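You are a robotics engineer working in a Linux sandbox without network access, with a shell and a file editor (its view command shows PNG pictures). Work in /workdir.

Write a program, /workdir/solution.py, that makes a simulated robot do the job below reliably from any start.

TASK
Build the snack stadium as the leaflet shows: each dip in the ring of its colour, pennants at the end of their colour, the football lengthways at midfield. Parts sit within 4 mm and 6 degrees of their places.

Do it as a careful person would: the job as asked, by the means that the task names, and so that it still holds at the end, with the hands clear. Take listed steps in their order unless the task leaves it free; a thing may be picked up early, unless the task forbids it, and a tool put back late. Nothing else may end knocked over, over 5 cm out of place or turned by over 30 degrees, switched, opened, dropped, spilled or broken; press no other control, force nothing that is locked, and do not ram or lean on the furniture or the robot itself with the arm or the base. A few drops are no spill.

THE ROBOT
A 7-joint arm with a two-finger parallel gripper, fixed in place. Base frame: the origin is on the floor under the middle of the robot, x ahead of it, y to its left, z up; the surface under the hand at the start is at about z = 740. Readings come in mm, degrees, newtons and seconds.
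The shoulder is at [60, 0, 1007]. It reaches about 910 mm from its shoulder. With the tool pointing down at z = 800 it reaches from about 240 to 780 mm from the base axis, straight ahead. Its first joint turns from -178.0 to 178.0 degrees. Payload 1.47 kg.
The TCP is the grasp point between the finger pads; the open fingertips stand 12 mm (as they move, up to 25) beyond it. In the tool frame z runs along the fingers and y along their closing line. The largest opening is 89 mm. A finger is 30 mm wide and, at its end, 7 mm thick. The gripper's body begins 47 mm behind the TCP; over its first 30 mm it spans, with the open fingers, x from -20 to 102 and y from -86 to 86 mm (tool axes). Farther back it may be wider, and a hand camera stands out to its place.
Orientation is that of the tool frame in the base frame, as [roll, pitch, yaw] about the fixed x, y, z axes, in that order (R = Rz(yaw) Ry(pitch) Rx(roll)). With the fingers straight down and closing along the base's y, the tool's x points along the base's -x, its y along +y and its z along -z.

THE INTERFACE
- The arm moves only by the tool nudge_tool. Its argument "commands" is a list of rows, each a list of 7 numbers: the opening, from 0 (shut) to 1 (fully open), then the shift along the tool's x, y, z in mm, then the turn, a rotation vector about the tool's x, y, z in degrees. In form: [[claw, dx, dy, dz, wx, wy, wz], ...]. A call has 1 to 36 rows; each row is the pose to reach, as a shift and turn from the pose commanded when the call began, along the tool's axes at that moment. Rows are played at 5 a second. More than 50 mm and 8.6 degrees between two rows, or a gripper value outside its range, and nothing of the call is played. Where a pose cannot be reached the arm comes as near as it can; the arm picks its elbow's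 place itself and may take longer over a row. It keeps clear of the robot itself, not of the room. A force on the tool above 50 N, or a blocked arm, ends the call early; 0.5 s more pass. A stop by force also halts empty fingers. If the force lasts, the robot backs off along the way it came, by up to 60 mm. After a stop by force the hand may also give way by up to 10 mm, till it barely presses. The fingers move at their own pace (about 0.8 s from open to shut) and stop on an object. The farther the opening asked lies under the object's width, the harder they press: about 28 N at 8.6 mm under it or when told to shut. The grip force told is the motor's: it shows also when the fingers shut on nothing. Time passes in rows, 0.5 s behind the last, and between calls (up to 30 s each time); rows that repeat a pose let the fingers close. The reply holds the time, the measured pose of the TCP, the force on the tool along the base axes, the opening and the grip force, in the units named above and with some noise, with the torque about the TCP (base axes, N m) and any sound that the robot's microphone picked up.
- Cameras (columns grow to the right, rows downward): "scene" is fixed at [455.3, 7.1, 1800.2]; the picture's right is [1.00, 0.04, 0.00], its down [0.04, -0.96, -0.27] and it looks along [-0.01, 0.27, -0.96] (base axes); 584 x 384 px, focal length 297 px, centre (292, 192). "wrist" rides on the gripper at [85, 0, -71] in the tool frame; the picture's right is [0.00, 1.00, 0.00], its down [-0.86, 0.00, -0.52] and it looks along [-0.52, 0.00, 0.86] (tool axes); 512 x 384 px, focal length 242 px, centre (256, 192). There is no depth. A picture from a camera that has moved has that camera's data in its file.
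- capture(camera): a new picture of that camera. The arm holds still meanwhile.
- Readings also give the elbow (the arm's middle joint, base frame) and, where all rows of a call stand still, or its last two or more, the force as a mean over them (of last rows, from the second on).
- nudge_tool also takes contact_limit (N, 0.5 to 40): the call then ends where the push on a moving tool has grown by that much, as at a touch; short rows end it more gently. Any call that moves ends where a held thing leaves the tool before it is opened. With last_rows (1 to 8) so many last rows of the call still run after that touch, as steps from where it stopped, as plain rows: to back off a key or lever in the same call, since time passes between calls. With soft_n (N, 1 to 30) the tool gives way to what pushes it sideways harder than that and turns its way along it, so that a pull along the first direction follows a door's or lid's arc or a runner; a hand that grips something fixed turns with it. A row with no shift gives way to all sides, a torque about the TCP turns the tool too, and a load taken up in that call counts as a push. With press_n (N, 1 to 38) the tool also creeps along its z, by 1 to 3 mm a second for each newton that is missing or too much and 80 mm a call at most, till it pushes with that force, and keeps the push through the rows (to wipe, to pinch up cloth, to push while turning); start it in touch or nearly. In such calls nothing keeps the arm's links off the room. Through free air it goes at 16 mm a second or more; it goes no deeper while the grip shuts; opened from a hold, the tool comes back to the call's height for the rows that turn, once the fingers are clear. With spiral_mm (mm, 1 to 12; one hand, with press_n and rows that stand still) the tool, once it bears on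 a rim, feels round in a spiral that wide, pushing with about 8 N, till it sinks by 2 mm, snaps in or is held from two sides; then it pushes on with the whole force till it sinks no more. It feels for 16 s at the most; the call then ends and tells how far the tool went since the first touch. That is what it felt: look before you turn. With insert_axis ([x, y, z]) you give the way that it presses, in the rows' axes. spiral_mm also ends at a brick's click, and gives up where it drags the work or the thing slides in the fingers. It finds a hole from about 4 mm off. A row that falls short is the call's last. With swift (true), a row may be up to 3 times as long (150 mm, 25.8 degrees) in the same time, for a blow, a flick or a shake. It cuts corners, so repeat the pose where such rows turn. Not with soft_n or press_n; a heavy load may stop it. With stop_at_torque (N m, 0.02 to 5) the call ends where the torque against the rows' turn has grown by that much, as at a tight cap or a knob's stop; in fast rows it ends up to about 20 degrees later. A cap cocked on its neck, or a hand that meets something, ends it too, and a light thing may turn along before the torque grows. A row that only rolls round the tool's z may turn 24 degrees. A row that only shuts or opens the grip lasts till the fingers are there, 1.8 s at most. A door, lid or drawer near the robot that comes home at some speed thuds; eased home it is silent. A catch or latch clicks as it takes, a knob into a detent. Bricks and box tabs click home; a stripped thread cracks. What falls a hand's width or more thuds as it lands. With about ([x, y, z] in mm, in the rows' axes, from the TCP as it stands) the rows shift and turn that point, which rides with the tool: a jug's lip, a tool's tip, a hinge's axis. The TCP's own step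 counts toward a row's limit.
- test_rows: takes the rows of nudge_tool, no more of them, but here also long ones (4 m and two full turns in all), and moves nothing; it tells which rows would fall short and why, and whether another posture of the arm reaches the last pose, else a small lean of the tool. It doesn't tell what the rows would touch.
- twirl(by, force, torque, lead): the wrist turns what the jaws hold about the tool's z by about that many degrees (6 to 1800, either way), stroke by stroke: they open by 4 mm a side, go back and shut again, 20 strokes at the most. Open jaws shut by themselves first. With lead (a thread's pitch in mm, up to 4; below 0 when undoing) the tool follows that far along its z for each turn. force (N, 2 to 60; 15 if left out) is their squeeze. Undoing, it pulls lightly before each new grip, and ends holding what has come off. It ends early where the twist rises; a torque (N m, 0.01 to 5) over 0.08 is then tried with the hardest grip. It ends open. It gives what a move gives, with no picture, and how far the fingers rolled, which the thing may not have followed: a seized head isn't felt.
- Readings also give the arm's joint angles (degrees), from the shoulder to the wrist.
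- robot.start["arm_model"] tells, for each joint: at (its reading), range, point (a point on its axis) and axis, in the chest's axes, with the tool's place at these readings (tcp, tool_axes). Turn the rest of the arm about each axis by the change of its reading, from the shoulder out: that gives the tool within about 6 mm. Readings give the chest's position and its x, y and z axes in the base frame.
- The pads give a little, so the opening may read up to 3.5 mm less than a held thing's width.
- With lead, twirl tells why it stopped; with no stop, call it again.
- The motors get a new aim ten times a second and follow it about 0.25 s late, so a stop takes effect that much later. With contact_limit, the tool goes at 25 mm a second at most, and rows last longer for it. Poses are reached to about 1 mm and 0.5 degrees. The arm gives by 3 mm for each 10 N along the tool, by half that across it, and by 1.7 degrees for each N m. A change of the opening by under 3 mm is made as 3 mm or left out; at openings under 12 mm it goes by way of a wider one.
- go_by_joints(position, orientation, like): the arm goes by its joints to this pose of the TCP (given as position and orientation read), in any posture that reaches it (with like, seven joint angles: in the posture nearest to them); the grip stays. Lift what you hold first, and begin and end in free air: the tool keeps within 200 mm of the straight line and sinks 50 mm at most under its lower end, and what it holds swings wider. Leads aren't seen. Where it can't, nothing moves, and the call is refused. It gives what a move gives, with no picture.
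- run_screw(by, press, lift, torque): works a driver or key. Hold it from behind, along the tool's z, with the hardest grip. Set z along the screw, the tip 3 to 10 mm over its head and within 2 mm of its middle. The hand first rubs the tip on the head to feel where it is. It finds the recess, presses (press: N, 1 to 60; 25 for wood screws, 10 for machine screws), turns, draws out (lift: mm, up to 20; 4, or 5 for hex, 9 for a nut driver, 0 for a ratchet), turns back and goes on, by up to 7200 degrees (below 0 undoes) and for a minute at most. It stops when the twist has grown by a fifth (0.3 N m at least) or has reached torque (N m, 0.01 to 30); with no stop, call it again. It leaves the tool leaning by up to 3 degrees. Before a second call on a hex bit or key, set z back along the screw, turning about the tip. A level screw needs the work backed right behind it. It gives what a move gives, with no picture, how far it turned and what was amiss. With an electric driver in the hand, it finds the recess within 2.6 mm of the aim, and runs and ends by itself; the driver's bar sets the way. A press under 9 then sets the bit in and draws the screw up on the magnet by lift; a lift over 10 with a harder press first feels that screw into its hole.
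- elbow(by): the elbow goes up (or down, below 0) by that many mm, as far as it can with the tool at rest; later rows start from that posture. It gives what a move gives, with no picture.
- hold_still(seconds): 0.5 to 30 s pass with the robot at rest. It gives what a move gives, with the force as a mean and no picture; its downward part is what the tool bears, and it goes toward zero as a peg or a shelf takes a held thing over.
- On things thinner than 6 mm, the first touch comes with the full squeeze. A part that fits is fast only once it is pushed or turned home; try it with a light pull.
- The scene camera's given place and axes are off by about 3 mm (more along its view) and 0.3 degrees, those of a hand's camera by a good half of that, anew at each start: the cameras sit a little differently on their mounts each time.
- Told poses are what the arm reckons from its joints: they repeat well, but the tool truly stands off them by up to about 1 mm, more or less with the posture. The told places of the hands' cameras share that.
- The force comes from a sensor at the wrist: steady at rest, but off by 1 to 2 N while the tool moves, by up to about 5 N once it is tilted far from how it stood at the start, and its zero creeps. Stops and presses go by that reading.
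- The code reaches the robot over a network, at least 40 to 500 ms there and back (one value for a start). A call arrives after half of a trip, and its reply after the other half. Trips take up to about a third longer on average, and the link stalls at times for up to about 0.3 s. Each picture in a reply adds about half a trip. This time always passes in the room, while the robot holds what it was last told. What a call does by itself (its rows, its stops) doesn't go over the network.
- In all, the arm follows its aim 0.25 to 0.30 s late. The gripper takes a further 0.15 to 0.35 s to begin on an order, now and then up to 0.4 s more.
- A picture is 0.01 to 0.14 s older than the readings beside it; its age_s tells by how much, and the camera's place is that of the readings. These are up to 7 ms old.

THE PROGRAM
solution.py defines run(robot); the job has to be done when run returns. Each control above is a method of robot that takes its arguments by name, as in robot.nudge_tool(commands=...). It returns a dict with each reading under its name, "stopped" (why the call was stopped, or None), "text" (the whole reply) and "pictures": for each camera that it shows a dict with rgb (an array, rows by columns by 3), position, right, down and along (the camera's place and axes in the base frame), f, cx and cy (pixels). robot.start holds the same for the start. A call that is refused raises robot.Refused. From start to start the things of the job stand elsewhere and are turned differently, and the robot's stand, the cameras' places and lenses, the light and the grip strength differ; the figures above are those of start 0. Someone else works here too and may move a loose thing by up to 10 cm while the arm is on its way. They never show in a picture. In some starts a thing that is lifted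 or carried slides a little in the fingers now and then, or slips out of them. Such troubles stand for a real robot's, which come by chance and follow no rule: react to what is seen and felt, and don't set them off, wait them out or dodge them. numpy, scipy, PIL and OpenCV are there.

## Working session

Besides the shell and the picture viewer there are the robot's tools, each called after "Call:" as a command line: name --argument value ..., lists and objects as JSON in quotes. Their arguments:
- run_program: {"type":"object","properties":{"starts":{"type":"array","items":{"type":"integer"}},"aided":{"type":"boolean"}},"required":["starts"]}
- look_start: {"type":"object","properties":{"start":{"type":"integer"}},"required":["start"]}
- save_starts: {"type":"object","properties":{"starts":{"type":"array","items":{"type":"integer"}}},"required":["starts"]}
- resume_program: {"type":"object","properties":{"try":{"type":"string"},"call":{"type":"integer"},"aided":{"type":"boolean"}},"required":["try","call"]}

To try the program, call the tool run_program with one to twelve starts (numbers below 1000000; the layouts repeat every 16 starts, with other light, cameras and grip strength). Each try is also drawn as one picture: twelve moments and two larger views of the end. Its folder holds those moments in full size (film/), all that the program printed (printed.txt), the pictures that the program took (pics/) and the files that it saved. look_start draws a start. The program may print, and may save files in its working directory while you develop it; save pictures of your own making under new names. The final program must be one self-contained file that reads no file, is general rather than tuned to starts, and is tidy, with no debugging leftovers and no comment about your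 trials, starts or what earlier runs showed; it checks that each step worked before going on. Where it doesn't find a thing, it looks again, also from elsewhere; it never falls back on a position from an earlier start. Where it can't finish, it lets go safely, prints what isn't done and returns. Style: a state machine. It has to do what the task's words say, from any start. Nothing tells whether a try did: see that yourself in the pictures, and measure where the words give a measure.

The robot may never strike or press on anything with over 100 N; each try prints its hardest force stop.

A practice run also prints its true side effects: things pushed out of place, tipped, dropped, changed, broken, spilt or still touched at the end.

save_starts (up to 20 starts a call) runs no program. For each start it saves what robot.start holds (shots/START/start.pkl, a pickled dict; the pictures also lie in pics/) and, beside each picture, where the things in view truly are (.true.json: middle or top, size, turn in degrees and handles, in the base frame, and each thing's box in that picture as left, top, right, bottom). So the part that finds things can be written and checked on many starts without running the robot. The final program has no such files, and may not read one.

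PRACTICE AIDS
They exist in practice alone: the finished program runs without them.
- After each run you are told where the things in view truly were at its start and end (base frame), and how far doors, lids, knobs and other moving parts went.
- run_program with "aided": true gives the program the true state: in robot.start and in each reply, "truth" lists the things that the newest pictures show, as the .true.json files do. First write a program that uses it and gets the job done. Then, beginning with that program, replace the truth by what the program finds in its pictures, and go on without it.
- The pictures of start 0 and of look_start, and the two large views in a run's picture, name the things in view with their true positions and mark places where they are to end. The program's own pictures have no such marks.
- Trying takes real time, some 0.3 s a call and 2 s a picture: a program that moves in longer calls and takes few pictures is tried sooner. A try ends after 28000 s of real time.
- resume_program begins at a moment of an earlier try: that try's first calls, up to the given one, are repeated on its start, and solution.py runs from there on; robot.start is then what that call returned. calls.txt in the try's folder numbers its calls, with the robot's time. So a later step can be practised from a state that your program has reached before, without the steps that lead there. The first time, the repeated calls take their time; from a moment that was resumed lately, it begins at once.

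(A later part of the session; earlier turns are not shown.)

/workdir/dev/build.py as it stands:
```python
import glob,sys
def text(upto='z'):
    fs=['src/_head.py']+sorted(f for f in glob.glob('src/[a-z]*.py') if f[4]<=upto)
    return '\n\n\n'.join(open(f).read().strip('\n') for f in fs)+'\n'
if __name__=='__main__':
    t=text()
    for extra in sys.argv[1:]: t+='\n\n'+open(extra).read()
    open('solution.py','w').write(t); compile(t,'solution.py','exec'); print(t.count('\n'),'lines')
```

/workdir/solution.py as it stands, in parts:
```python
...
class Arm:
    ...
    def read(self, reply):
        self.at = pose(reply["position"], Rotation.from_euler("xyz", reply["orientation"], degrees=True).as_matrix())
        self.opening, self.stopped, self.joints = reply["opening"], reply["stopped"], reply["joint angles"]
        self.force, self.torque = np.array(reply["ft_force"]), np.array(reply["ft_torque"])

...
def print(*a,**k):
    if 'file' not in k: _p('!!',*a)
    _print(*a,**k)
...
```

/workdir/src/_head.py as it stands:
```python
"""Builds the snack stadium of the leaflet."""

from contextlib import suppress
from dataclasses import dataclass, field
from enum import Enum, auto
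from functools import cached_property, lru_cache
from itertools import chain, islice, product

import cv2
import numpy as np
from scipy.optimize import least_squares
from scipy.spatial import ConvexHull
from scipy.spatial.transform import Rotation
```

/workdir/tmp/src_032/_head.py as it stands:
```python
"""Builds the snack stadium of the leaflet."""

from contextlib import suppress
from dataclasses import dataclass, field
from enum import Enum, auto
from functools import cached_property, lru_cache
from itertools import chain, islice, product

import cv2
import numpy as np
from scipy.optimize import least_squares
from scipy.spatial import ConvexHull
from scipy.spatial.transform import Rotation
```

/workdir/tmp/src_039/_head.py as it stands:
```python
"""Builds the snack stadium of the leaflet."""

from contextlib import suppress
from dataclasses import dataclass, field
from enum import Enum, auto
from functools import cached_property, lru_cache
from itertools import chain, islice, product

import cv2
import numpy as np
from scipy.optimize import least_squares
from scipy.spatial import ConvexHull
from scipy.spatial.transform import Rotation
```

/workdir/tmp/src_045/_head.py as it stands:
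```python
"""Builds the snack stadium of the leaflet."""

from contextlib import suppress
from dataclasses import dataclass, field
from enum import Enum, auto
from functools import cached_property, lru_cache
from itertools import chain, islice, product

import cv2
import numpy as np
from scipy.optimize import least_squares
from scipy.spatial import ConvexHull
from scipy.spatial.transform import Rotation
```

```bash
cd /workdir; sed -n 331,700p src/h_job.py
```

```text
            if found is not None:
                thing.put(found, unsure=True)
                break
        return State.CHOOSE

    def examine(self):
        """Look closely, also at its ends, how a part lies that was found again or put down by the way."""
        world = self.world
        thing = next(thing for thing in world.things if thing.unsure)
        views, heading = list(ALL_ROUND), bearing(thing.at[:3, 2]) - bearing(thing.centre - self.arm.shoulder)
        for spin in (wrap(heading), wrap(heading + 180)) if thing.tumbled and thing.kind is TOWER else ():
            views.append((spin, (-20, -8)) if abs(spin) < 110 else (wrap(spin + 180), (64, 52)))
        pictures = self.look_around(thing.centre, 300 if thing.kind in WALLS else 240, views)
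        found, paint = world.measure(thing, thing.at, pictures, (2, 2, 2, 0.3, 0.3, 3))
        off = min(self.misplacement(thing, slot)[0] for slot in self.slots if slot.kind is thing.kind)
        clear, fair = found.support > 0.65, found.support > 0.42 and paint > 0.3
        seated = clear and off < 8 or fair and off < thing.kind.tolerance
        at = found.at if seated else world.hunt(thing, pictures, thing.centre, 25, thing.at)
        if at is None and fair and off < 8:
            at = found.at
        if at is None:
            thing.lose()
        else:
            thing.put(at)
            self.book(thing)
        return State.CHOOSE

    def choose(self):
        """Take the next open seat of the leaflet's first unfinished step, and a part and grip for it."""
        world = self.world
        if self.arm.wound and not self.at_home:
            return State.UNWIND
        if not self.calibrated:
            return State.SURVEY if self.surveys < 4 else State.FINISH
        if any(thing.unsure for thing in world.things) and world.board.at is not None:
            return State.EXAMINE
        if any(thing.last_seen is not None for thing in world.lost()):
            return State.SEARCH if self.searches < 20 else State.FINISH
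        if any(thing.misses < 3 for thing in world.lost()):
            return State.SURVEY
        if world.board.at is None:
            return State.FINISH
        waiting = self.open_slots()
        if not waiting:
            return State.INSPECT
        slots = [slot for slot in waiting if slot.step == waiting[0].step and slot.attempts < MOST_ATTEMPTS]
        things = [thing for thing in world.things
                  if thing.at is not None and thing.slot is None and any(slot.kind is thing.kind for slot in slots)]
        for self.plan in self.options(things, slots):
            if self.feasible():
                return State.APPROACH
        if any(thing.kind is slot.kind and thing.misses < 5 for thing in world.lost() for slot in slots):
            return State.SURVEY
        return State.FINISH if self.at_home else State.UNWIND

    def unwind(self):
        """Bring the arm into its plain posture, high over the table, from where it reaches the most."""
        arm = self.arm
        self.home = arm.unpolar(np.r_[arm.polar(arm.aim)[0], 400, self.world.table + 340, 0, 0, 0])
        with suppress(Interrupted):
            arm.play(self.way_to(self.home, over=220))
        arm.straighten(self.home)
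        return State.CHOOSE

    def approach(self):
        """Come down around the part in stages, and look at each whether all is still as it was."""
        arm, world, plan = self.arm, self.world, self.plan
        arm.claw, back = plan.pick.opening, shift(0, 0, -plan.pick.back)
        top = apply(plan.thing.at, plan.thing.shape.corners)[:, 2].max()
        low = top + 15 - apply(self.pick_pose() @ back, self.bulk())[:, 2].min()
        self.travel(self.pick_pose() @ back)
        if level(arm.aim) and arm.joints[5] < 10:
            raise Interrupted("the wrist would hang too low")
        for stage in [(low, back)] + [(0, back)] * bool(plan.pick.back) + [(0, np.eye(4)), None]:
            self.watch(arm.look(), plan.thing.at[:3, 3])
            if any(thing.last_seen is not None for thing in world.lost()):
                self.failed_picks += [self.pick_pose()] * (plan.thing.at is None)
                return self.withdraw()
            if stage is not None:
                if crowding(world.terrain(plan.thing), raised(self.pick_pose(), 0.5), plan.grip, plan.pick.opening) == np.inf:
                    plan.slot.attempts += 0.25
                    return self.withdraw()
                self.lower(raised(self.pick_pose(), stage[0]) @ stage[1])
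        distance, angle = gap(arm.at, self.pick_pose())
        if distance > 4 or angle > 5:
            plan.slot.attempts += 0.25
            return self.withdraw()
        return State.GRASP

    def withdraw(self):
        """Draw the open hand back out of a pick that it can't rise from."""
        depth = self.plan.pick.back + (inv(self.pick_pose()) @ self.arm.aim)[2, 3]
        if self.plan.pick.back and 1 < depth and gap(self.arm.aim, self.pick_pose())[0] < self.plan.pick.back:
            self.arm.settle(straight(self.arm.aim, self.arm.aim @ shift(0, 0, -depth), 12))
        return State.CHOOSE

    def grasp(self):
        arm, plan = self.arm, self.plan
        plan.slot.attempts += 0.5 if plan.grip.makeshift else 1
        self.source = plan.thing.at @ plan.pick.turned
        self.lain.append(plan.thing.at)
        if plan.thing.kind in WALLS and plan.grip.width > 50:
            self.feel_for_floor()
        offset = apply(inv(arm.at), apply(self.source, plan.grip.tool[:3, 3]))
        self.held = shift(offset[0], 0, offset[2]) @ inv(plan.grip.tool)
        arm.set_jaws(max(0, plan.grip.width - plan.thing.kind.squeeze))
        self.check_grip()
        self.tries = 0
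        offset = (inv(self.target()) @ self.source)[:3, 3]
        seated = plan.rest is None and norm(offset[:2]) < 3 and offset[2] < plan.thing.kind.entry - 3
        if seated and plan.thing.kind in (GOAL, TOWER, *WALLS):
            return State.INSERT
        if arm.play(straight(arm.aim, raised(arm.aim, 30), 10), touch=5):
            self.failed_picks.append(self.pick_pose())
            self.give_up_part()
            return State.SET_DOWN
        self.check_grip()
        return State.CARRY

    def carry(self):
        self.travel(self.place_pose())
        self.check_grip()
        return State.ALIGN if self.plan.rest is None else State.SET_DOWN

    def align(self):
        """Measure part and seat in one picture, first from high up and then from just over the seat."""
        arm, world, kind = self.arm, self.world, self.plan.thing.kind
        for height in (kind.entry + (30 if kind in WALLS else 12), None):
            picture = arm.look()
            self.measure_held(picture)
            if world.confirm(world.board, [picture]) is False:
                return self.give_up_part()
            for thing in self.bearers():
                world.confirm(thing, [picture])
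            if height is not None:
                self.lower(self.place_pose(height))
                self.check_grip()
        return State.INSERT

    def start_wall(self):
        """Feed the end under the camera into its slot, push it home there, and tip the other end into its own.

        An end that lands on its tower shows in the torque, and the wall's place in the hand is corrected by it.
        """
        arm, kind, seat = self.arm, self.plan.thing.kind, self.target()
        half = kind.shape.corners[:, 0].max()

        def tool(near, far, along, end=1, sway=0.0):
            pitch, yaw = np.degrees(np.array([far - near, end * sway]) / (2 * half))
            wall = seat @ shift(along, sway / 2, kind.entry + (near + far) / 2) @ turn("z", yaw) @ turn("y", pitch)
            return wall @ inv(self.held)

        stages = [((16, 30, -2), (-6, 8, -2), 1), ((-6, 8, 0.5), (-6, -6, 1.1), -1), ((-6, -6, 0.3), (-14, -14, 0.3), -1)]
        arm.settle(straight(arm.aim, tool(*stages[0][0]), 5))
        free = np.r_[arm.force, arm.torque]
        sways = min(1 + 0.3 * self.tries, 2.2) * np.sin(np.arange(26) * np.pi / 3) * (np.arange(26) < 18)
        for start, goal, end in stages:
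            way = [tool(*place, end, sway) for place, sway in zip(np.linspace(start, goal, len(sways)), sways)]
            jammed = arm.play(straight(arm.aim, way[0], 1) + way + way[-1:], touch=7)
            force, torque = (np.r_[arm.force, arm.torque] - free).reshape(2, 3) @ seat[:3, :3]
            if jammed:
                self.held = self.held @ shift(2, 0, 0)
                return False
            if abs(torque[1]) > 0.2 and force[2] > 1.3:
                end = -np.sign(torque[1])
                corner, pads = apply(inv(seat) @ arm.at @ self.held, (end * half, 0, 0)), apply(inv(self.held), PADS)
                pivot = np.degrees((corner[2] - kind.entry + 0.5) / (corner[0] - pads[0]))
                self.held = self.held @ about(pads, turn("y", pivot)) @ shift(2.5 * end, 0, 0)
                return False
        return True

    def height_over(self, seat):
        return (self.arm.at @ self.held - seat)[2, 3]

    def entered(self, seat, depth):
        """Whether the held part is over the seat and lower than depth."""
        x, y, z = (inv(seat) @ self.arm.at @ self.held)[:3, 3]
        return z < depth and np.hypot(x, y) < 8

    def feel_in(self, seat, entry):
        """Set the part down lightly on spots ever farther round the aim, till it sinks in. An early touch shows that it has slid."""
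        arm = self.arm
        heading = bearing(np.cross(UP, arm.aim[:3, 1]))
        for k in [0, *range(6 * self.tries - 5, 6 * self.tries + 1)]:
            spot = apply(turn("z", heading), apply(turn("z", 137.5 * k), (np.sqrt(k), 0, 0)) * (1.1, 0.75, 0))
            lifted = raised(arm.aim, max(0, entry + 6 - self.height_over(seat)))
            arm.settle(straight(arm.aim, lifted, 5) + straight(lifted, shift(*spot) @ raised(seat, entry + 6) @ inv(self.held), 5))
            arm.press(6, 2)
            self.check_grip()
            if self.height_over(seat) < entry - 4:
                return self.entered(seat, entry)
            if self.height_over(seat) > entry + 1.5:
                self.held = inv(arm.at) @ raised(arm.at @ self.held, entry - self.height_over(seat))
        return False

    def press_home(self, seat):
        for newtons in (8, 12, 18):
            self.arm.press(newtons, 1.5 + max(0, self.height_over(seat)) / 14)
            self.check_grip()
            if self.height_over(seat) < 3:
                break
        self.arm.press(3, 1.6)

    def insert(self):
        """Put the part into its seat; where it won't go in, lift it and aim anew."""
        arm, kind, seat = self.arm, self.plan.thing.kind, self.target()
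        self.tries += 1
        if kind.entry < 10:
            arm.play(straight(arm.aim, self.place_pose(-2), 6), kind.press)
            arm.rest()
            self.check_grip()
        elif self.entered(seat, kind.entry) or (self.start_wall() if kind in WALLS else self.feel_in(seat, kind.entry)):
            self.press_home(seat)
        if self.entered(seat, np.clip(kind.entry - 5, 2.5, 24)):
            return State.RELEASE
        if arm.play(straight(arm.aim, raised(arm.aim, kind.entry + 22 - self.height_over(seat)), 8), touch=5 + arm.force[2].clip(0)):
            return State.RELEASE
        return State.ALIGN if self.tries < 5 else self.give_up_part()

    def let_go(self):
        """Open the hand and draw it up clear of the part."""
        arm, thing, stance = self.arm, self.plan.thing, self.plan.place
        thing.put(arm.at @ self.held, unsure=True)
        self.held = None
        arm.set_jaws(stance.opening)
        top, clear = apply(thing.at, thing.shape.corners)[:, 2].max(), arm.aim @ shift(0, 0, -stance.back)
        arm.settle(straight(arm.aim, clear, 10) + straight(clear, raised(clear, max(0, top + 30 - apply(clear, self.bulk())[:, 2].min())), 15))

    def release(self):
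        self.let_go()
        return State.VERIFY

    def verify(self):
        """Look whether the part stands where it should, or else where it was let go; if not, it remains to be examined."""
        world, thing = self.world, self.plan.thing
        picture = self.arm.look()
        world.confirm(world.board, [picture])
        found, paint = world.measure(thing, self.target(), [picture], (2, 2, 0.5, 0.3, 0.3, 3))
        if found.support < 0.7:
            other = world.measure(thing, thing.at, [picture], (2, 2, 2, 0.3, 0.3, 3))
            found, paint = other if other[0].support > found.support + 0.15 else (found, paint)
        if found.support > (0.75 if thing.kind in WALLS or paint < 0.25 else 0.6):
            thing.put(found.at, world.board)
            self.book(thing)
        return State.CHOOSE

    def set_down(self):
        """Lower the held part onto its resting place till it is borne."""
        arm, rest = self.arm, self.target()
        for height in (35, 10):
            self.measure_held(arm.look())
            if self.height_over(rest) > height and arm.play(straight(arm.aim, self.place_pose(height), 12) + [self.place_pose(height)] * 3, 4):
                break
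        else:
            arm.play(straight(arm.aim, self.place_pose(-5), 3), 2.5)
        if self.height_over(rest) > 5 and rest[2, 2] > 0.99:
            self.press_home(rest)
        self.let_go()
        return State.CHOOSE

    def recover(self):
        """Back away upward, and carry on with the part if it is still in the hand."""
        arm = self.arm
        arm.rest()
        if self.held is not None and not self.gripping():
            self.plan.thing.put(arm.at @ self.held)
            self.plan.thing.lose()
            self.held = None
            arm.set_jaws(self.plan.pick.opening)
        if self.held is None and self.plan is not None and self.plan.thing.seen is not None:
            self.withdraw()
        arm.settle(straight(arm.aim, self.above(arm.aim, self.terrain()), 15))
        if self.held is None:
            return State.CHOOSE
        self.tries += 1
        return State.CARRY if self.tries < 3 else self.give_up_part()

    def inspect(self):
        """Look the finished stadium over from all sides; a part that seems out of place is examined and done again."""
        world = self.world
        self.inspections += 1
        pictures = self.look_around(apply(world.board.at, (0, 0, DECK)), 330, FROM_ABOVE)
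        world.confirm(world.board, pictures)
        for thing in world.things:
            if thing.slot:
                found, paint = world.measure(thing, thing.at, pictures, (2, 2, 1, 0.3, 0.3, 3))
                thing.put(found.at, world.board)
                distance, angle = self.misplacement(thing, thing.slot)
                if found.count > 40 and found.support < (0.35 if paint > 0.3 else 0.5) or distance > 1.4 * thing.kind.tolerance or angle > 5.5:
                    thing.slot, thing.unsure = None, True
        return State.CHOOSE if self.open_slots() and self.inspections < 3 else State.FINISH

    def finish(self):
        """Put down what is still in the hand, and lift the hand clear."""
        arm = self.arm
        if self.held is not None:
            lowest = apply(arm.aim, self.bulk())[:, 2].min()
            arm.play(straight(arm.aim, raised(arm.aim, self.world.table - lowest), 6), 3)
            self.let_go()
        arm.settle(straight(arm.aim, self.above(arm.aim, self.terrain())))
        return State.END

    def report(self):
        for slot in self.open_slots():
            print("Not done:", slot)
        if not self.open_slots():
            print("The snack stadium is built.")


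def run(robot):
    Job(robot).work()
```

```bash
cd /workdir; cp -r src tmp/src_049; python dev/build.py; cp solution.py tmp/clean_050.py; python - <<'E'
import ast,re,collections
t=open('solution.py').read()
tree=ast.parse(t)
words=collections.Counter(re.findall(r'[A-Za-z_]\w*',t))
defs=set()
for n in ast.walk(tree):
    if isinstance(n,(ast.FunctionDef,ast.ClassDef)): defs.add(n.name)
    elif isinstance(n,ast.Name) and isinstance(n.ctx,ast.Store): defs.add(n.id)
    elif isinstance(n,ast.Attribute) and isinstance(n.ctx,ast.Store): defs.add(n.attr)
    elif isinstance(n,ast.alias): defs.add(n.asname or n.name)
    elif isinstance(n,ast.arg): defs.add(n.arg)
print('once only:',sorted(d for d in defs if words[d]<2))
# locals never read
for f in ast.walk(tree):
    if isinstance(f,ast.FunctionDef):
        st={n.id for n in ast.walk(f) if isinstance(n,ast.Name) and isinstance(n.ctx,ast.Store)}|{a.arg for a in f.args.args}
        ld={n.id for n in ast.walk(f) if isinstance(n,ast.Name) and isinstance(n.ctx,ast.Load)}
        u=st-ld-{'_','self'}
        if u: print(f.name,u)
print('max line',max(map(len,t.splitlines())))
E
grep -n -i -E "open\(|pickle|truth|debug|print\(|sleep|start [0-9]|trial|imwrite" solution.py
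```

```text
2162 lines
once only: ['__str__', 'align', 'approach', 'choose', 'examine', 'finish', 'grasp', 'insert', 'inspect', 'locate', 'recover', 'release', 'search', 'set_down', 'unwind', 'verify']
max line 154
1569:                print("Interrupted in {}: {}".format(state.name, reason))
2156:            print("Not done:", slot)
2158:            print("The snack stadium is built.")
```

Call:
run_program --starts '[58,59,60,61,62,63,64,65,66,67,68,69]' --aided false

```text
start 58: the program ran to its end; ended at 1022 s after 524 calls; force stops 0; side effects: none; picture: runs/050_start58/film.png
truly, at the start (base frame, mm): stadium field middle [343.0, 400.0, 761.0], turned -45.0 degrees; corner tower middle [153.0, 502.0, 778.0], turned -34.0 degrees; corner tower middle [155.0, 349.0, 778.0], turned -16.0 degrees; corner tower middle [303.0, 657.0, 778.0], turned 26.0 degrees; corner tower middle [467.0, 559.0, 778.0], turned 14.0 degrees; long stadium wall middle [140.0, 618.0, 777.0], turned 53.0 degrees; long stadium wall middle [108.0, 643.0, 777.0], turned 53.0 degrees; short stadium wall middle [76.0, 667.0, 777.0], turned 53.0 degrees; short stadium wall middle [44.0, 691.0, 777.0], turned 53.0 degrees; salsa dip middle [517.0, 240.0, 758.0], turned -142.0 degrees; guacamole dip middle [419.0, 159.0, 758.0], turned -39.0 degrees; queso dip middle [560.0, 183.0, 758.0], turned -39.0 degrees; sour cream dip middle [515.0, 87.0, 758.0], turned -23.0 degrees; goal post middle [618.0, 434.0, 792.0], turned 154.0 degrees; goal post middle [518.0, 478.0, 792.0], turned 96.0 degrees; scoreboard middle [629.0, 115.0, 767.0], turned 178.0 degrees
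truly, at the end (base frame, mm): stadium field middle [343.0, 400.0, 761.0], turned -45.0 degrees; corner tower middle [371.0, 216.0, 789.0], turned -45.0 degrees; corner tower middle [527.0, 371.0, 789.0], turned -44.0 degrees; corner tower middle [315.0, 583.0, 789.0], turned 45.0 degrees; corner tower middle [159.0, 427.0, 789.0], turned 45.0 degrees; long stadium wall middle [265.0, 321.0, 781.0], turned 135.0 degrees; long stadium wall middle [421.0, 477.0, 781.0], turned 135.0 degrees; short stadium wall middle [237.0, 504.0, 781.0], turned 45.0 degrees; short stadium wall middle [449.0, 293.0, 781.0], turned 45.0 degrees; salsa dip middle [352.0, 496.0, 770.0], turned -48.0 degrees; guacamole dip middle [439.0, 409.0, 770.0], turned 9.0 degrees; queso dip middle [247.0, 392.0, 770.0], turned -67.0 degrees; sour cream dip middle [335.0, 303.0, 770.0], turned 27.0 degrees; goal post middle [263.0, 479.0, 804.0], turned 135.0 degrees; goal post middle [422.0, 320.0, 804.0], turned 135.0 degrees; scoreboard middle [420.0, 477.0, 823.0], turned -45.0 degrees
The snack stadium is built.

start 59: the program ran to its end; ended at 1102 s after 525 calls; force stops 0; side effects: none; picture: runs/050_start59/film.png
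truly, at the start (base frame, mm): stadium field middle [404.0, 336.0, 761.0], turned -41.0 degrees; corner tower middle [125.0, 399.0, 778.0], turned -145.0 degrees; corner tower middle [251.0, 508.0, 778.0], turned 88.0 degrees; corner tower middle [488.0, 549.0, 778.0], turned 73.0 degrees; corner tower middle [590.0, 444.0, 778.0], turned 164.0 degrees; long stadium wall middle [173.0, 523.0, 777.0], turned 45.0 degrees; long stadium wall middle [145.0, 551.0, 777.0], turned 45.0 degrees; short stadium wall middle [117.0, 580.0, 777.0], turned 45.0 degrees; short stadium wall middle [89.0, 608.0, 777.0], turned 45.0 degrees; salsa dip middle [541.0, 162.0, 758.0], turned -40.0 degrees; guacamole dip middle [475.0, 77.0, 758.0], turned 141.0 degrees; queso dip middle [612.0, 70.0, 758.0], turned -32.0 degrees; sour cream dip middle [533.0, 16.0, 758.0], turned 63.0 degrees; goal post middle [657.0, 368.0, 792.0], turned 12.0 degrees; goal post middle [647.0, 249.0, 792.0], turned 39.0 degrees; scoreboard middle [751.0, 306.0, 767.0], turned -69.0 degrees
truly, at the end (base frame, mm): stadium field middle [404.0, 336.0, 761.0], turned -41.0 degrees; corner tower middle [219.0, 352.0, 789.0], turned 137.0 degrees; corner tower middle [364.0, 517.0, 789.0], turned 49.0 degrees; corner tower middle [589.0, 320.0, 789.0], turned 49.0 degrees; corner tower middle [444.0, 154.0, 789.0], turned 139.0 degrees; long stadium wall middle [331.0, 253.0, 781.0], turned -41.0 degrees; long stadium wall middle [476.0, 418.0, 781.0], turned -41.0 degrees; short stadium wall middle [292.0, 434.0, 781.0], turned 49.0 degrees; short stadium wall middle [516.0, 236.0, 781.0], turned 49.0 degrees; salsa dip middle [407.0, 433.0, 770.0], turned 38.0 degrees; guacamole dip middle [500.0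, 351.0, 770.0], turned 178.0 degrees; queso dip middle [309.0, 321.0, 770.0], turned -73.0 degrees; sour cream dip middle [402.0, 239.0, 770.0], turned 98.0 degrees; goal post middle [488.0, 261.0, 804.0], turned -41.0 degrees; goal post middle [319.0, 410.0, 804.0], turned 139.0 degrees; scoreboard middle [477.0, 418.0, 823.0], turned 139.0 degrees
The snack stadium is built.

start 60: the program ran to its end; ended at 1255 s after 525 calls; force stops 0; side effects: none; picture: runs/050_start60/film.png
truly, at the start (base frame, mm): stadium field middle [383.0, 375.0, 761.0], turned -46.0 degrees; corner tower middle [155.0, 459.0, 778.0], turned 60.0 degrees; corner tower middle [430.0, 622.0, 778.0], turned 68.0 degrees; corner tower middle [202.0, 492.0, 778.0], turned -47.0 degrees; corner tower middle [349.0, 703.0, 778.0], turned -13.0 degrees; long stadium wall middle [200.0, 596.0, 777.0], turned 46.0 degrees; long stadium wall middle [171.0, 624.0, 777.0], turned 46.0 degrees; short stadium wall middle [142.0, 651.0, 777.0], turned 46.0 degrees; short stadium wall middle [113.0, 679.0, 777.0], turned 46.0 degrees; salsa dip middle [500.0, 187.0, 758.0], turned 143.0 degrees; guacamole dip middle [448.0, 111.0, 758.0], turned -43.0 degrees; queso dip middle [572.0, 118.0, 758.0], turned -45.0 degrees; sour cream dip middle [515.0, 79.0, 758.0], turned -51.0 degrees; goal post middle [573.0, 235.0, 792.0], turned -48.0 degrees; goal post middle [611.0, 452.0, 792.0], turned 88.0 degrees; scoreboard middle [727.0, 310.0, 767.0], turned -174.0 degrees
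truly, at the end (base frame, mm): stadium field middle [383.0, 375.0, 761.0], turned -46.0 degrees; corner tower middle [409.0, 191.0, 789.0], turned 45.0 degrees; corner tower middle [357.0, 559.0, 789.0], turned 44.0 degrees; corner tower middle [567.0, 345.0, 789.0], turned -45.0 degrees; corner tower middle [200.0, 405.0, 789.0], turned -47.0 degrees; long stadium wall middle [305.0, 297.0, 781.0], turned 134.0 degrees; long stadium wall middle [461.0, 452.0, 781.0], turned 134.0 degrees; short stadium wall middle [487.0, 267.0, 781.0], turned 44.0 degrees; short stadium wall middle [278.0, 482.0, 781.0], turned 44.0 degrees; salsa dip middle [394.0, 472.0, 770.0], turned -154.0 degrees; guacamole dip middle [480.0, 383.0, 770.0], turned -9.0 degrees; queso dip middle [287.0, 368.0, 770.0], turned 6.0 degrees; sour cream dip middle [374.0, 279.0, 770.0], turned -15.0 degrees; goal post middle [462.0, 294.0, 804.0], turned -46.0 degrees; goal post middle [304.0, 456.0, 804.0], turned 134.0 degrees; scoreboard middle [463.0, 451.0, 823.0], turned -46.0 degrees
The snack stadium is built.

start 61: the program ran to its end; ended at 1351 s after 562 calls; force stops 0; side effects: none; picture: runs/050_start61/film.png
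truly, at the start (base frame, mm): stadium field middle [349.0, 329.0, 761.0], turned -45.0 degrees; corner tower middle [80.0, 386.0, 778.0], turned -46.0 degrees; corner tower middle [156.0, 450.0, 778.0], turned -45.0 degrees; corner tower middle [463.0, 477.0, 778.0], turned -152.0 degrees; corner tower middle [241.0, 523.0, 778.0], turned 101.0 degrees; long stadium wall middle [156.0, 547.0, 777.0], turned 42.0 degrees; long stadium wall middle [130.0, 576.0, 777.0], turned 42.0 degrees; short stadium wall middle [103.0, 606.0, 777.0], turned 42.0 degrees; short stadium wall middle [76.0, 636.0, 777.0], turned 42.0 degrees; salsa dip middle [503.0, 157.0, 758.0], turned -37.0 degrees; guacamole dip middle [430.0, 104.0, 758.0], turned -36.0 degrees; queso dip middle [539.0, 62.0, 758.0], turned -29.0 degrees; sour cream dip middle [481.0, -45.0, 758.0], turned -116.0 degrees; goal post middle [614.0, 336.0, 792.0], turned 66.0 degrees; goal post middle [674.0, 265.0, 792.0], turned -157.0 degrees; scoreboard middle [586.0, 107.0, 767.0], turned -46.0 degrees
truly, at the end (base frame, mm): stadium field middle [349.0, 329.0, 761.0], turned -45.0 degrees; corner tower middle [165.0, 359.0, 789.0], turned -46.0 degrees; corner tower middle [376.0, 145.0, 789.0], turned -45.0 degrees; corner tower middle [533.0, 300.0, 789.0], turned -134.0 degrees; corner tower middle [322.0, 513.0, 789.0], turned 45.0 degrees; long stadium wall middle [270.0, 252.0, 781.0], turned 135.0 degrees; long stadium wall middle [427.0, 406.0, 781.0], turned 134.0 degrees; short stadium wall middle [454.0, 222.0, 781.0], turned 45.0 degrees; short stadium wall middle [244.0, 435.0, 781.0], turned 45.0 degrees; salsa dip middle [359.0, 426.0, 770.0], turned 47.0 degrees; guacamole dip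 middle [446.0, 338.0, 770.0], turned 31.0 degrees; queso dip middle [253.0, 322.0, 770.0], turned 22.0 degrees; sour cream dip middle [340.0, 233.0, 770.0], turned -63.0 degrees; goal post middle [428.0, 249.0, 804.0], turned 134.0 degrees; goal post middle [270.0, 410.0, 804.0], turned 135.0 degrees; scoreboard middle [428.0, 406.0, 823.0], turned -46.0 degrees
The snack stadium is built.

start 62: the program ran to its end; ended at 1126 s after 545 calls; force stops 0; side effects: none; picture: runs/050_start62/film.png
truly, at the start (base frame, mm): stadium field middle [312.0, 387.0, 761.0], turned -44.0 degrees; corner tower middle [69.0, 448.0, 778.0], turned -39.0 degrees; corner tower middle [263.0, 652.0, 778.0], turned -3.0 degrees; corner tower middle [143.0, 522.0, 778.0], turned 124.0 degrees; corner tower middle [387.0, 572.0, 778.0], turned -18.0 degrees; long stadium wall middle [99.0, 569.0, 777.0], turned 40.0 degrees; long stadium wall middle [74.0, 600.0, 777.0], turned 40.0 degrees; short stadium wall middle [48.0, 631.0, 777.0], turned 40.0 degrees; short stadium wall middle [23.0, 662.0, 777.0], turned 40.0 degrees; salsa dip middle [429.0, 188.0, 758.0], turned -102.0 degrees; guacamole dip middle [380.0, 116.0, 758.0], turned 75.0 degrees; queso dip middle [502.0, 113.0, 758.0], turned -35.0 degrees; sour cream dip middle [441.0, 58.0, 758.0], turned -32.0 degrees; goal post middle [800.0, 261.0, 792.0], turned -178.0 degrees; goal post middle [554.0, 248.0, 792.0], turned -129.0 degrees; scoreboard middle [605.0, 161.0, 767.0], turned -45.0 degrees
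truly, at the end (base frame, mm): stadium field middle [312.0, 387.0, 761.0], turned -44.0 degrees; corner tower middle [343.0, 203.0, 789.0], turned -44.0 degrees; corner tower middle [127.0, 412.0, 789.0], turned -44.0 degrees; corner tower middle [280.0, 570.0, 789.0], turned 46.0 degrees; corner tower middle [496.0, 362.0, 789.0], turned -44.0 degrees; long stadium wall middle [235.0, 308.0, 781.0], turned 136.0 degrees; long stadium wall middle [388.0, 465.0, 781.0], turned 136.0 degrees; short stadium wall middle [420.0, 282.0, 781.0], turned 46.0 degrees; short stadium wall middle [204.0, 491.0, 781.0], turned 46.0 degrees; salsa dip middle [319.0, 484.0, 770.0], turned -27.0 degrees; guacamole dip middle [408.0, 398.0, 770.0], turned 103.0 degrees; queso dip middle [216.0, 377.0, 770.0], turned 39.0 degrees; sour cream dip middle [306.0, 291.0, 770.0], turned 14.0 degrees; goal post middle [230.0, 466.0, 804.0], turned -44.0 degrees; goal post middle [393.0, 308.0, 804.0], turned -44.0 degrees; scoreboard middle [387.0, 467.0, 823.0], turned 136.0 degrees
The snack stadium is built.

start 63: the program ran to its end; ended at 1260 s after 526 calls; force stops 0; side effects: none; picture: runs/050_start63/film.png
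truly, at the start (base frame, mm): stadium field middle [425.0, 90.0, 761.0], turned -90.0 degrees; corner tower middle [626.0, 303.0, 778.0], turned -103.0 degrees; corner tower middle [310.0, 331.0, 778.0], turned -12.0 degrees; corner tower middle [447.0, 311.0, 778.0], turned -86.0 degrees; corner tower middle [616.0, 189.0, 778.0], turned 162.0 degrees; long stadium wall middle [484.0, 385.0, 777.0], turned 1.0 degrees; long stadium wall middle [484.0, 425.0, 777.0], turned 1.0 degrees; short stadium wall middle [483.0, 465.0, 777.0], turned 1.0 degrees; short stadium wall middle [482.0, 505.0, 777.0], turned 1.0 degrees; salsa dip middle [408.0, -150.0, 758.0], turned -163.0 degrees; guacamole dip middle [289.0, -141.0, 758.0], turned -73.0 degrees; queso dip middle [385.0, -235.0, 758.0], turned -76.0 degrees; sour cream dip middle [277.0, -262.0, 758.0], turned -92.0 degrees; goal post middle [253.0, 21.0, 792.0], turned 159.0 degrees; goal post middle [642.0, 27.0, 792.0], turned 118.0 degrees; scoreboard middle [496.0, -158.0, 767.0], turned -93.0 degrees
truly, at the end (base frame, mm): stadium field middle [425.0, 90.0, 761.0], turned -90.0 degrees; corner tower middle [315.0, 240.0, 789.0], turned -92.0 degrees; corner tower middle [535.0, -60.0, 789.0], turned -90.0 degrees; corner tower middle [315.0, -60.0, 789.0], turned -90.0 degrees; corner tower middle [535.0, 240.0, 789.0], turned 180.0 degrees; long stadium wall middle [314.0, 89.0, 781.0], turned 90.0 degrees; long stadium wall middle [534.0, 89.0, 781.0], turned 90.0 degrees; short stadium wall middle [424.0, -60.0, 781.0], turned 0.0 degrees; short stadium wall middle [424.0, 239.0, 781.0], turned 0.0 degrees; salsa dip middle [499.0, 151.0, 770.0], turned -125.0 degrees; guacamole dip middle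 [500.0, 27.0, 770.0], turned -35.0 degrees; queso dip middle [351.0, 152.0, 770.0], turned 11.0 degrees; sour cream dip middle [352.0, 28.0, 770.0], turned -38.0 degrees; goal post middle [425.0, 202.0, 804.0], turned 90.0 degrees; goal post middle [425.0, -23.0, 804.0], turned 90.0 degrees; scoreboard middle [534.0, 91.0, 823.0], turned -90.0 degrees
The snack stadium is built.

start 64: the program ran to its end; ended at 1050 s after 525 calls; force stops 0; side effects: none; picture: runs/050_start64/film.png
truly, at the start (base frame, mm): stadium field middle [363.0, 322.0, 761.0], turned -45.0 degrees; corner tower middle [128.0, 437.0, 778.0], turned -80.0 degrees; corner tower middle [226.0, 529.0, 778.0], turned -32.0 degrees; corner tower middle [502.0, 532.0, 778.0], turned 21.0 degrees; corner tower middle [356.0, 610.0, 778.0], turned -23.0 degrees; long stadium wall middle [174.0, 572.0, 777.0], turned 41.0 degrees; long stadium wall middle [148.0, 602.0, 777.0], turned 41.0 degrees; short stadium wall middle [121.0, 632.0, 777.0], turned 41.0 degrees; short stadium wall middle [95.0, 662.0, 777.0], turned 41.0 degrees; salsa dip middle [512.0, 170.0, 758.0], turned -45.0 degrees; guacamole dip middle [463.0, 105.0, 758.0], turned -74.0 degrees; queso dip middle [604.0, 77.0, 758.0], turned -42.0 degrees; sour cream dip middle [508.0, 19.0, 758.0], turned -41.0 degrees; goal post middle [765.0, 302.0, 792.0], turned -16.0 degrees; goal post middle [617.0, 332.0, 792.0], turned -180.0 degrees; scoreboard middle [617.0, 151.0, 767.0], turned 131.0 degrees
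truly, at the end (base frame, mm): stadium field middle [363.0, 322.0, 761.0], turned -45.0 degrees; corner tower middle [334.0, 506.0, 789.0], turned -134.0 degrees; corner tower middle [547.0, 295.0, 789.0], turned -45.0 degrees; corner tower middle [179.0, 349.0, 789.0], turned 46.0 degrees; corner tower middle [393.0, 139.0, 789.0], turned -43.0 degrees; long stadium wall middle [285.0, 244.0, 781.0], turned 135.0 degrees; long stadium wall middle [441.0, 400.0, 781.0], turned 136.0 degrees; short stadium wall middle [469.0, 217.0, 781.0], turned 45.0 degrees; short stadium wall middle [256.0, 427.0, 781.0], turned 45.0 degrees; salsa dip middle [372.0, 419.0, 770.0], turned 43.0 degrees; guacamole dip middle [460.0, 333.0, 770.0], turned -125.0 degrees; queso dip middle [267.0, 313.0, 770.0], turned -31.0 degrees; sour cream dip middle [356.0, 226.0, 770.0], turned -17.0 degrees; goal post middle [282.0, 401.0, 804.0], turned -45.0 degrees; goal post middle [444.0, 243.0, 804.0], turned 136.0 degrees; scoreboard middle [440.0, 400.0, 823.0], turned 135.0 degrees
The snack stadium is built.

start 65: the program ran to its end; ended at 1197 s after 524 calls; force stops 0; side effects: none; picture: runs/050_start65/film.png
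truly, at the start (base frame, mm): stadium field middle [419.0, 416.0, 761.0], turned -43.0 degrees; corner tower middle [162.0, 469.0, 778.0], turned 151.0 degrees; corner tower middle [233.0, 534.0, 778.0], turned -55.0 degrees; corner tower middle [382.0, 707.0, 778.0], turned 101.0 degrees; corner tower middle [296.0, 608.0, 778.0], turned -174.0 degrees; long stadium wall middle [203.0, 601.0, 777.0], turned 45.0 degrees; long stadium wall middle [175.0, 629.0, 777.0], turned 45.0 degrees; short stadium wall middle [147.0, 658.0, 777.0], turned 45.0 degrees; short stadium wall middle [119.0, 686.0, 777.0], turned 45.0 degrees; salsa dip middle [521.0, 202.0, 758.0], turned 132.0 degrees; guacamole dip middle [484.0, 136.0, 758.0], turned -151.0 degrees; queso dip middle [597.0, 155.0, 758.0], turned 128.0 degrees; sour cream dip middle [560.0, 87.0, 758.0], turned -62.0 degrees; goal post middle [636.0, 465.0, 792.0], turned -45.0 degrees; goal post middle [709.0, 372.0, 792.0], turned 91.0 degrees; scoreboard middle [653.0, 181.0, 767.0], turned -47.0 degrees
truly, at the end (base frame, mm): stadium field middle [419.0, 416.0, 761.0], turned -43.0 degrees; corner tower middle [454.0, 233.0, 789.0], turned 137.0 degrees; corner tower middle [604.0, 394.0, 789.0], turned -43.0 degrees; corner tower middle [384.0, 599.0, 789.0], turned 47.0 degrees; corner tower middle [235.0, 437.0, 789.0], turned 134.0 degrees; long stadium wall middle [344.0, 335.0, 781.0], turned 137.0 degrees; long stadium wall middle [495.0, 496.0, 781.0], turned 137.0 degrees; short stadium wall middle [529.0, 313.0, 781.0], turned 47.0 degrees; short stadium wall middle [310.0, 517.0, 781.0], turned 47.0 degrees; salsa dip middle [425.0, 513.0, 770.0], turned -164.0 degrees; guacamole dip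 middle [516.0, 428.0, 770.0], turned -133.0 degrees; queso dip middle [324.0, 404.0, 770.0], turned 176.0 degrees; sour cream dip middle [414.0, 320.0, 770.0], turned -28.0 degrees; goal post middle [502.0, 339.0, 804.0], turned -43.0 degrees; goal post middle [337.0, 492.0, 804.0], turned 138.0 degrees; scoreboard middle [493.0, 497.0, 823.0], turned 137.0 degrees
The snack stadium is built.

start 66: the program ran to its end; ended at 1609 s after 728 calls; force stops 0; side effects: none; picture: runs/050_start66/film.png
truly, at the start (base frame, mm): stadium field middle [378.0, 293.0, 761.0], turned -45.0 degrees; corner tower middle [114.0, 342.0, 778.0], turned -26.0 degrees; corner tower middle [186.0, 409.0, 778.0], turned -151.0 degrees; corner tower middle [322.0, 619.0, 778.0], turned 30.0 degrees; corner tower middle [391.0, 576.0, 778.0], turned 78.0 degrees; long stadium wall middle [169.0, 474.0, 777.0], turned 46.0 degrees; long stadium wall middle [140.0, 502.0, 777.0], turned 46.0 degrees; short stadium wall middle [112.0, 530.0, 777.0], turned 46.0 degrees; short stadium wall middle [83.0, 558.0, 777.0], turned 46.0 degrees; salsa dip middle [528.0, 123.0, 758.0], turned -40.0 degrees; guacamole dip middle [444.0, 42.0, 758.0], turned -32.0 degrees; queso dip middle [599.0, 84.0, 758.0], turned -53.0 degrees; sour cream dip middle [524.0, -14.0, 758.0], turned -19.0 degrees; goal post middle [599.0, 215.0, 792.0], turned 154.0 degrees; goal post middle [584.0, 373.0, 792.0], turned 4.0 degrees; scoreboard middle [782.0, 156.0, 767.0], turned -48.0 degrees
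truly, at the end (base frame, mm): stadium field middle [378.0, 293.0, 761.0], turned -45.0 degrees; corner tower middle [562.0, 265.0, 789.0], turned -135.0 degrees; corner tower middle [350.0, 477.0, 789.0], turned 135.0 degrees; corner tower middle [407.0, 109.0, 789.0], turned 45.0 degrees; corner tower middle [194.0, 321.0, 789.0], turned 45.0 degrees; long stadium wall middle [301.0, 215.0, 781.0], turned -45.0 degrees; long stadium wall middle [456.0, 370.0, 781.0], turned -45.0 degrees; short stadium wall middle [484.0, 187.0, 781.0], turned 45.0 degrees; short stadium wall middle [272.0, 398.0, 781.0], turned 45.0 degrees; salsa dip middle [388.0, 390.0, 770.0], turned 8.0 degrees; guacamole dip middle [475.0, 303.0, 770.0], turned 2.0 degrees; queso dip middle [283.0, 286.0, 770.0], turned 12.0 degrees; sour cream dip middle [370.0, 197.0, 770.0], turned 14.0 degrees; goal post middle [458.0, 213.0, 804.0], turned 135.0 degrees; goal post middle [298.0, 373.0, 804.0], turned -45.0 degrees; scoreboard middle [457.0, 370.0, 823.0], turned -45.0 degrees
Interrupted in CARRY: stopped in row 19: the held thing left the tool; the commanded pose is now the measured one
The snack stadium is built.

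start 67: the program ran to its end; ended at 1151 s after 563 calls; force stops 0; side effects: none; picture: runs/050_start67/film.png
truly, at the start (base frame, mm): stadium field middle [343.0, 400.0, 761.0], turned -45.0 degrees; corner tower middle [87.0, 438.0, 778.0], turned -43.0 degrees; corner tower middle [169.0, 546.0, 778.0], turned -145.0 degrees; corner tower middle [128.0, 483.0, 778.0], turned 111.0 degrees; corner tower middle [222.0, 590.0, 778.0], turned -7.0 degrees; long stadium wall middle [151.0, 636.0, 777.0], turned 43.0 degrees; long stadium wall middle [124.0, 666.0, 777.0], turned 43.0 degrees; short stadium wall middle [97.0, 695.0, 777.0], turned 43.0 degrees; short stadium wall middle [70.0, 725.0, 777.0], turned 43.0 degrees; salsa dip middle [477.0, 202.0, 758.0], turned -45.0 degrees; guacamole dip middle [417.0, 154.0, 758.0], turned 160.0 degrees; queso dip middle [528.0, 151.0, 758.0], turned -46.0 degrees; sour cream dip middle [460.0, 90.0, 758.0], turned 51.0 degrees; goal post middle [526.0, 461.0, 792.0], turned 32.0 degrees; goal post middle [598.0, 335.0, 792.0], turned -59.0 degrees; scoreboard middle [533.0, 246.0, 767.0], turned -30.0 degrees
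truly, at the end (base frame, mm): stadium field middle [343.0, 400.0, 761.0], turned -45.0 degrees; corner tower middle [527.0, 371.0, 789.0], turned -46.0 degrees; corner tower middle [372.0, 216.0, 789.0], turned -135.0 degrees; corner tower middle [159.0, 428.0, 789.0], turned 44.0 degrees; corner tower middle [315.0, 584.0, 789.0], turned -45.0 degrees; long stadium wall middle [266.0, 321.0, 781.0], turned 135.0 degrees; long stadium wall middle [422.0, 477.0, 781.0], turned 135.0 degrees; short stadium wall middle [237.0, 505.0, 781.0], turned 45.0 degrees; short stadium wall middle [449.0, 293.0, 781.0], turned 45.0 degrees; salsa dip middle [352.0, 496.0, 770.0], turned -8.0 degrees; guacamole dip middle [440.0, 409.0, 770.0], turned -146.0 degrees; queso dip middle [248.0, 392.0, 770.0], turned 66.0 degrees; sour cream dip middle [335.0, 304.0, 770.0], turned 118.0 degrees; goal post middle [263.0, 479.0, 804.0], turned -45.0 degrees; goal post middle [423.0, 320.0, 804.0], turned -45.0 degrees; scoreboard middle [420.0, 478.0, 823.0], turned 135.0 degrees
The snack stadium is built.

start 68: the program ran to its end; ended at 1161 s after 527 calls; force stops 0; side effects: none; picture: runs/050_start68/film.png
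truly, at the start (base frame, mm): stadium field middle [427.0, -68.0, 761.0], turned -89.0 degrees; corner tower middle [304.0, 145.0, 778.0], turned -96.0 degrees; corner tower middle [598.0, 215.0, 778.0], turned -97.0 degrees; corner tower middle [428.0, 189.0, 778.0], turned -147.0 degrees; corner tower middle [617.0, -38.0, 778.0], turned -159.0 degrees; long stadium wall middle [417.0, 249.0, 777.0], turned 0.0 degrees; long stadium wall middle [417.0, 289.0, 777.0], turned 0.0 degrees; short stadium wall middle [417.0, 329.0, 777.0], turned 0.0 degrees; short stadium wall middle [417.0, 369.0, 777.0], turned 0.0 degrees; salsa dip middle [436.0, -287.0, 758.0], turned -92.0 degrees; guacamole dip middle [319.0, -289.0, 758.0], turned 93.0 degrees; queso dip middle [383.0, -360.0, 758.0], turned -92.0 degrees; sour cream dip middle [292.0, -372.0, 758.0], turned 10.0 degrees; goal post middle [628.0, -376.0, 792.0], turned -146.0 degrees; goal post middle [600.0, -252.0, 792.0], turned 156.0 degrees; scoreboard middle [449.0, -391.0, 767.0], turned -85.0 degrees
truly, at the end (base frame, mm): stadium field middle [427.0, -68.0, 761.0], turned -89.0 degrees; corner tower middle [315.0, 81.0, 789.0], turned -90.0 degrees; corner tower middle [319.0, -219.0, 789.0], turned -89.0 degrees; corner tower middle [535.0, 84.0, 789.0], turned -180.0 degrees; corner tower middle [539.0, -216.0, 789.0], turned -179.0 degrees; long stadium wall middle [317.0, -68.0, 781.0], turned -89.0 degrees; long stadium wall middle [537.0, -66.0, 781.0], turned -89.0 degrees; short stadium wall middle [425.0, 83.0, 781.0], turned 1.0 degrees; short stadium wall middle [428.0, -217.0, 781.0], turned 1.0 degrees; salsa dip middle [501.0, -5.0, 770.0], turned -26.0 degrees; guacamole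 dip middle [503.0, -129.0, 770.0], turned 143.0 degrees; queso dip middle [353.0, -7.0, 770.0], turned -56.0 degrees; sour cream dip middle [355.0, -131.0, 770.0], turned 45.0 degrees; goal post middle [429.0, -180.0, 804.0], turned -89.0 degrees; goal post middle [425.0, 45.0, 804.0], turned -89.0 degrees; scoreboard middle [536.0, -67.0, 823.0], turned -90.0 degrees
The snack stadium is built.

start 69: the program ran to its end; ended at 1275 s after 644 calls; force stops 0; side effects: none; picture: runs/050_start69/film.png
truly, at the start (base frame, mm): stadium field middle [308.0, 364.0, 761.0], turned -45.0 degrees; corner tower middle [44.0, 457.0, 778.0], turned 93.0 degrees; corner tower middle [115.0, 489.0, 778.0], turned -43.0 degrees; corner tower middle [220.0, 574.0, 778.0], turned 120.0 degrees; corner tower middle [345.0, 587.0, 778.0], turned -77.0 degrees; long stadium wall middle [143.0, 632.0, 777.0], turned 43.0 degrees; long stadium wall middle [116.0, 661.0, 777.0], turned 43.0 degrees; short stadium wall middle [89.0, 690.0, 777.0], turned 43.0 degrees; short stadium wall middle [61.0, 719.0, 777.0], turned 43.0 degrees; salsa dip middle [458.0, 193.0, 758.0], turned 21.0 degrees; guacamole dip middle [381.0, 133.0, 758.0], turned -35.0 degrees; queso dip middle [558.0, 133.0, 758.0], turned 38.0 degrees; sour cream dip middle [495.0, 82.0, 758.0], turned -75.0 degrees; goal post middle [449.0, 485.0, 792.0], turned 10.0 degrees; goal post middle [569.0, 371.0, 792.0], turned 137.0 degrees; scoreboard middle [655.0, 80.0, 767.0], turned -30.0 degrees
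truly, at the end (base frame, mm): stadium field middle [308.0, 364.0, 761.0], turned -45.0 degrees; corner tower middle [492.0, 336.0, 789.0], turned 45.0 degrees; corner tower middle [336.0, 180.0, 789.0], turned -46.0 degrees; corner tower middle [279.0, 548.0, 789.0], turned 135.0 degrees; corner tower middle [124.0, 392.0, 789.0], turned -45.0 degrees; long stadium wall middle [230.0, 286.0, 781.0], turned 135.0 degrees; long stadium wall middle [386.0, 441.0, 781.0], turned 135.0 degrees; short stadium wall middle [414.0, 257.0, 781.0], turned 45.0 degrees; short stadium wall middle [201.0, 469.0, 781.0], turned 45.0 degrees; salsa dip middle [316.0, 461.0, 770.0], turned 60.0 degrees; guacamole dip middle [404.0, 373.0, 770.0], turned 33.0 degrees; queso dip middle [212.0, 356.0, 770.0], turned 90.0 degrees; sour cream dip middle [299.0, 268.0, 770.0], turned -37.0 degrees; goal post middle [228.0, 444.0, 804.0], turned -45.0 degrees; goal post middle [387.0, 284.0, 804.0], turned 135.0 degrees; scoreboard middle [385.0, 442.0, 823.0], turned 135.0 degrees
Interrupted in CARRY: stopped in row 12: the held thing left the tool; the commanded pose is now the measured one
The snack stadium is built.
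```

```bash
cd /workdir; cat dev/ends.py; python dev/ends.py 050; ls runs/050_start58 runs/050_start58/film; ls runs/050_start58/pics | tail -8; cat runs/050_start66/printed.txt
```

```text
"""contact sheet of the end state: per run, a plan view made from the last inspection pictures + the scene end picture"""
import sys,glob,json; import cv2,numpy as np
tiles=[]
for r in sorted(glob.glob('runs/'+sys.argv[1]+'*'),key=lambda r:int(r.split('start')[1])):
    if len(sys.argv)>2 and r.split('start')[1] not in sys.argv[2:]: continue
    fs=sorted(glob.glob(r+'/pics/*_wrist.png'),key=lambda f:int(f.split('/')[-1].split('_')[0]))
    im=cv2.imread(fs[-2])[:300,56:456]; cv2.putText(im,r.split('start')[1],(4,20),0,.7,(255,0,255),2); tiles.append(im)
while len(tiles)%4: tiles.append(0*tiles[0])
cv2.imwrite('tmp/o.png',np.vstack([np.hstack(tiles[i:i+4]) for i in range(0,len(tiles),4)]))
runs/050_start58:
calls.txt
film
film.png
pics
printed.txt
solution.py

runs/050_start58/film:
00_0s.png
01_35s.png
02_66s.png
03_131s.png
04_187s.png
05_238s.png
06_337s.png
07_418s.png
08_581s.png
09_801s.png
10_891s.png
11_1022s.png
566_wrist.json
566_wrist.png
569_wrist.json
569_wrist.png
572_wrist.json
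572_wrist.png
575_wrist.json
575_wrist.png
Interrupted in CARRY: stopped in row 19: the held thing left the tool; the commanded pose is now the measured one
The snack stadium is built.
```

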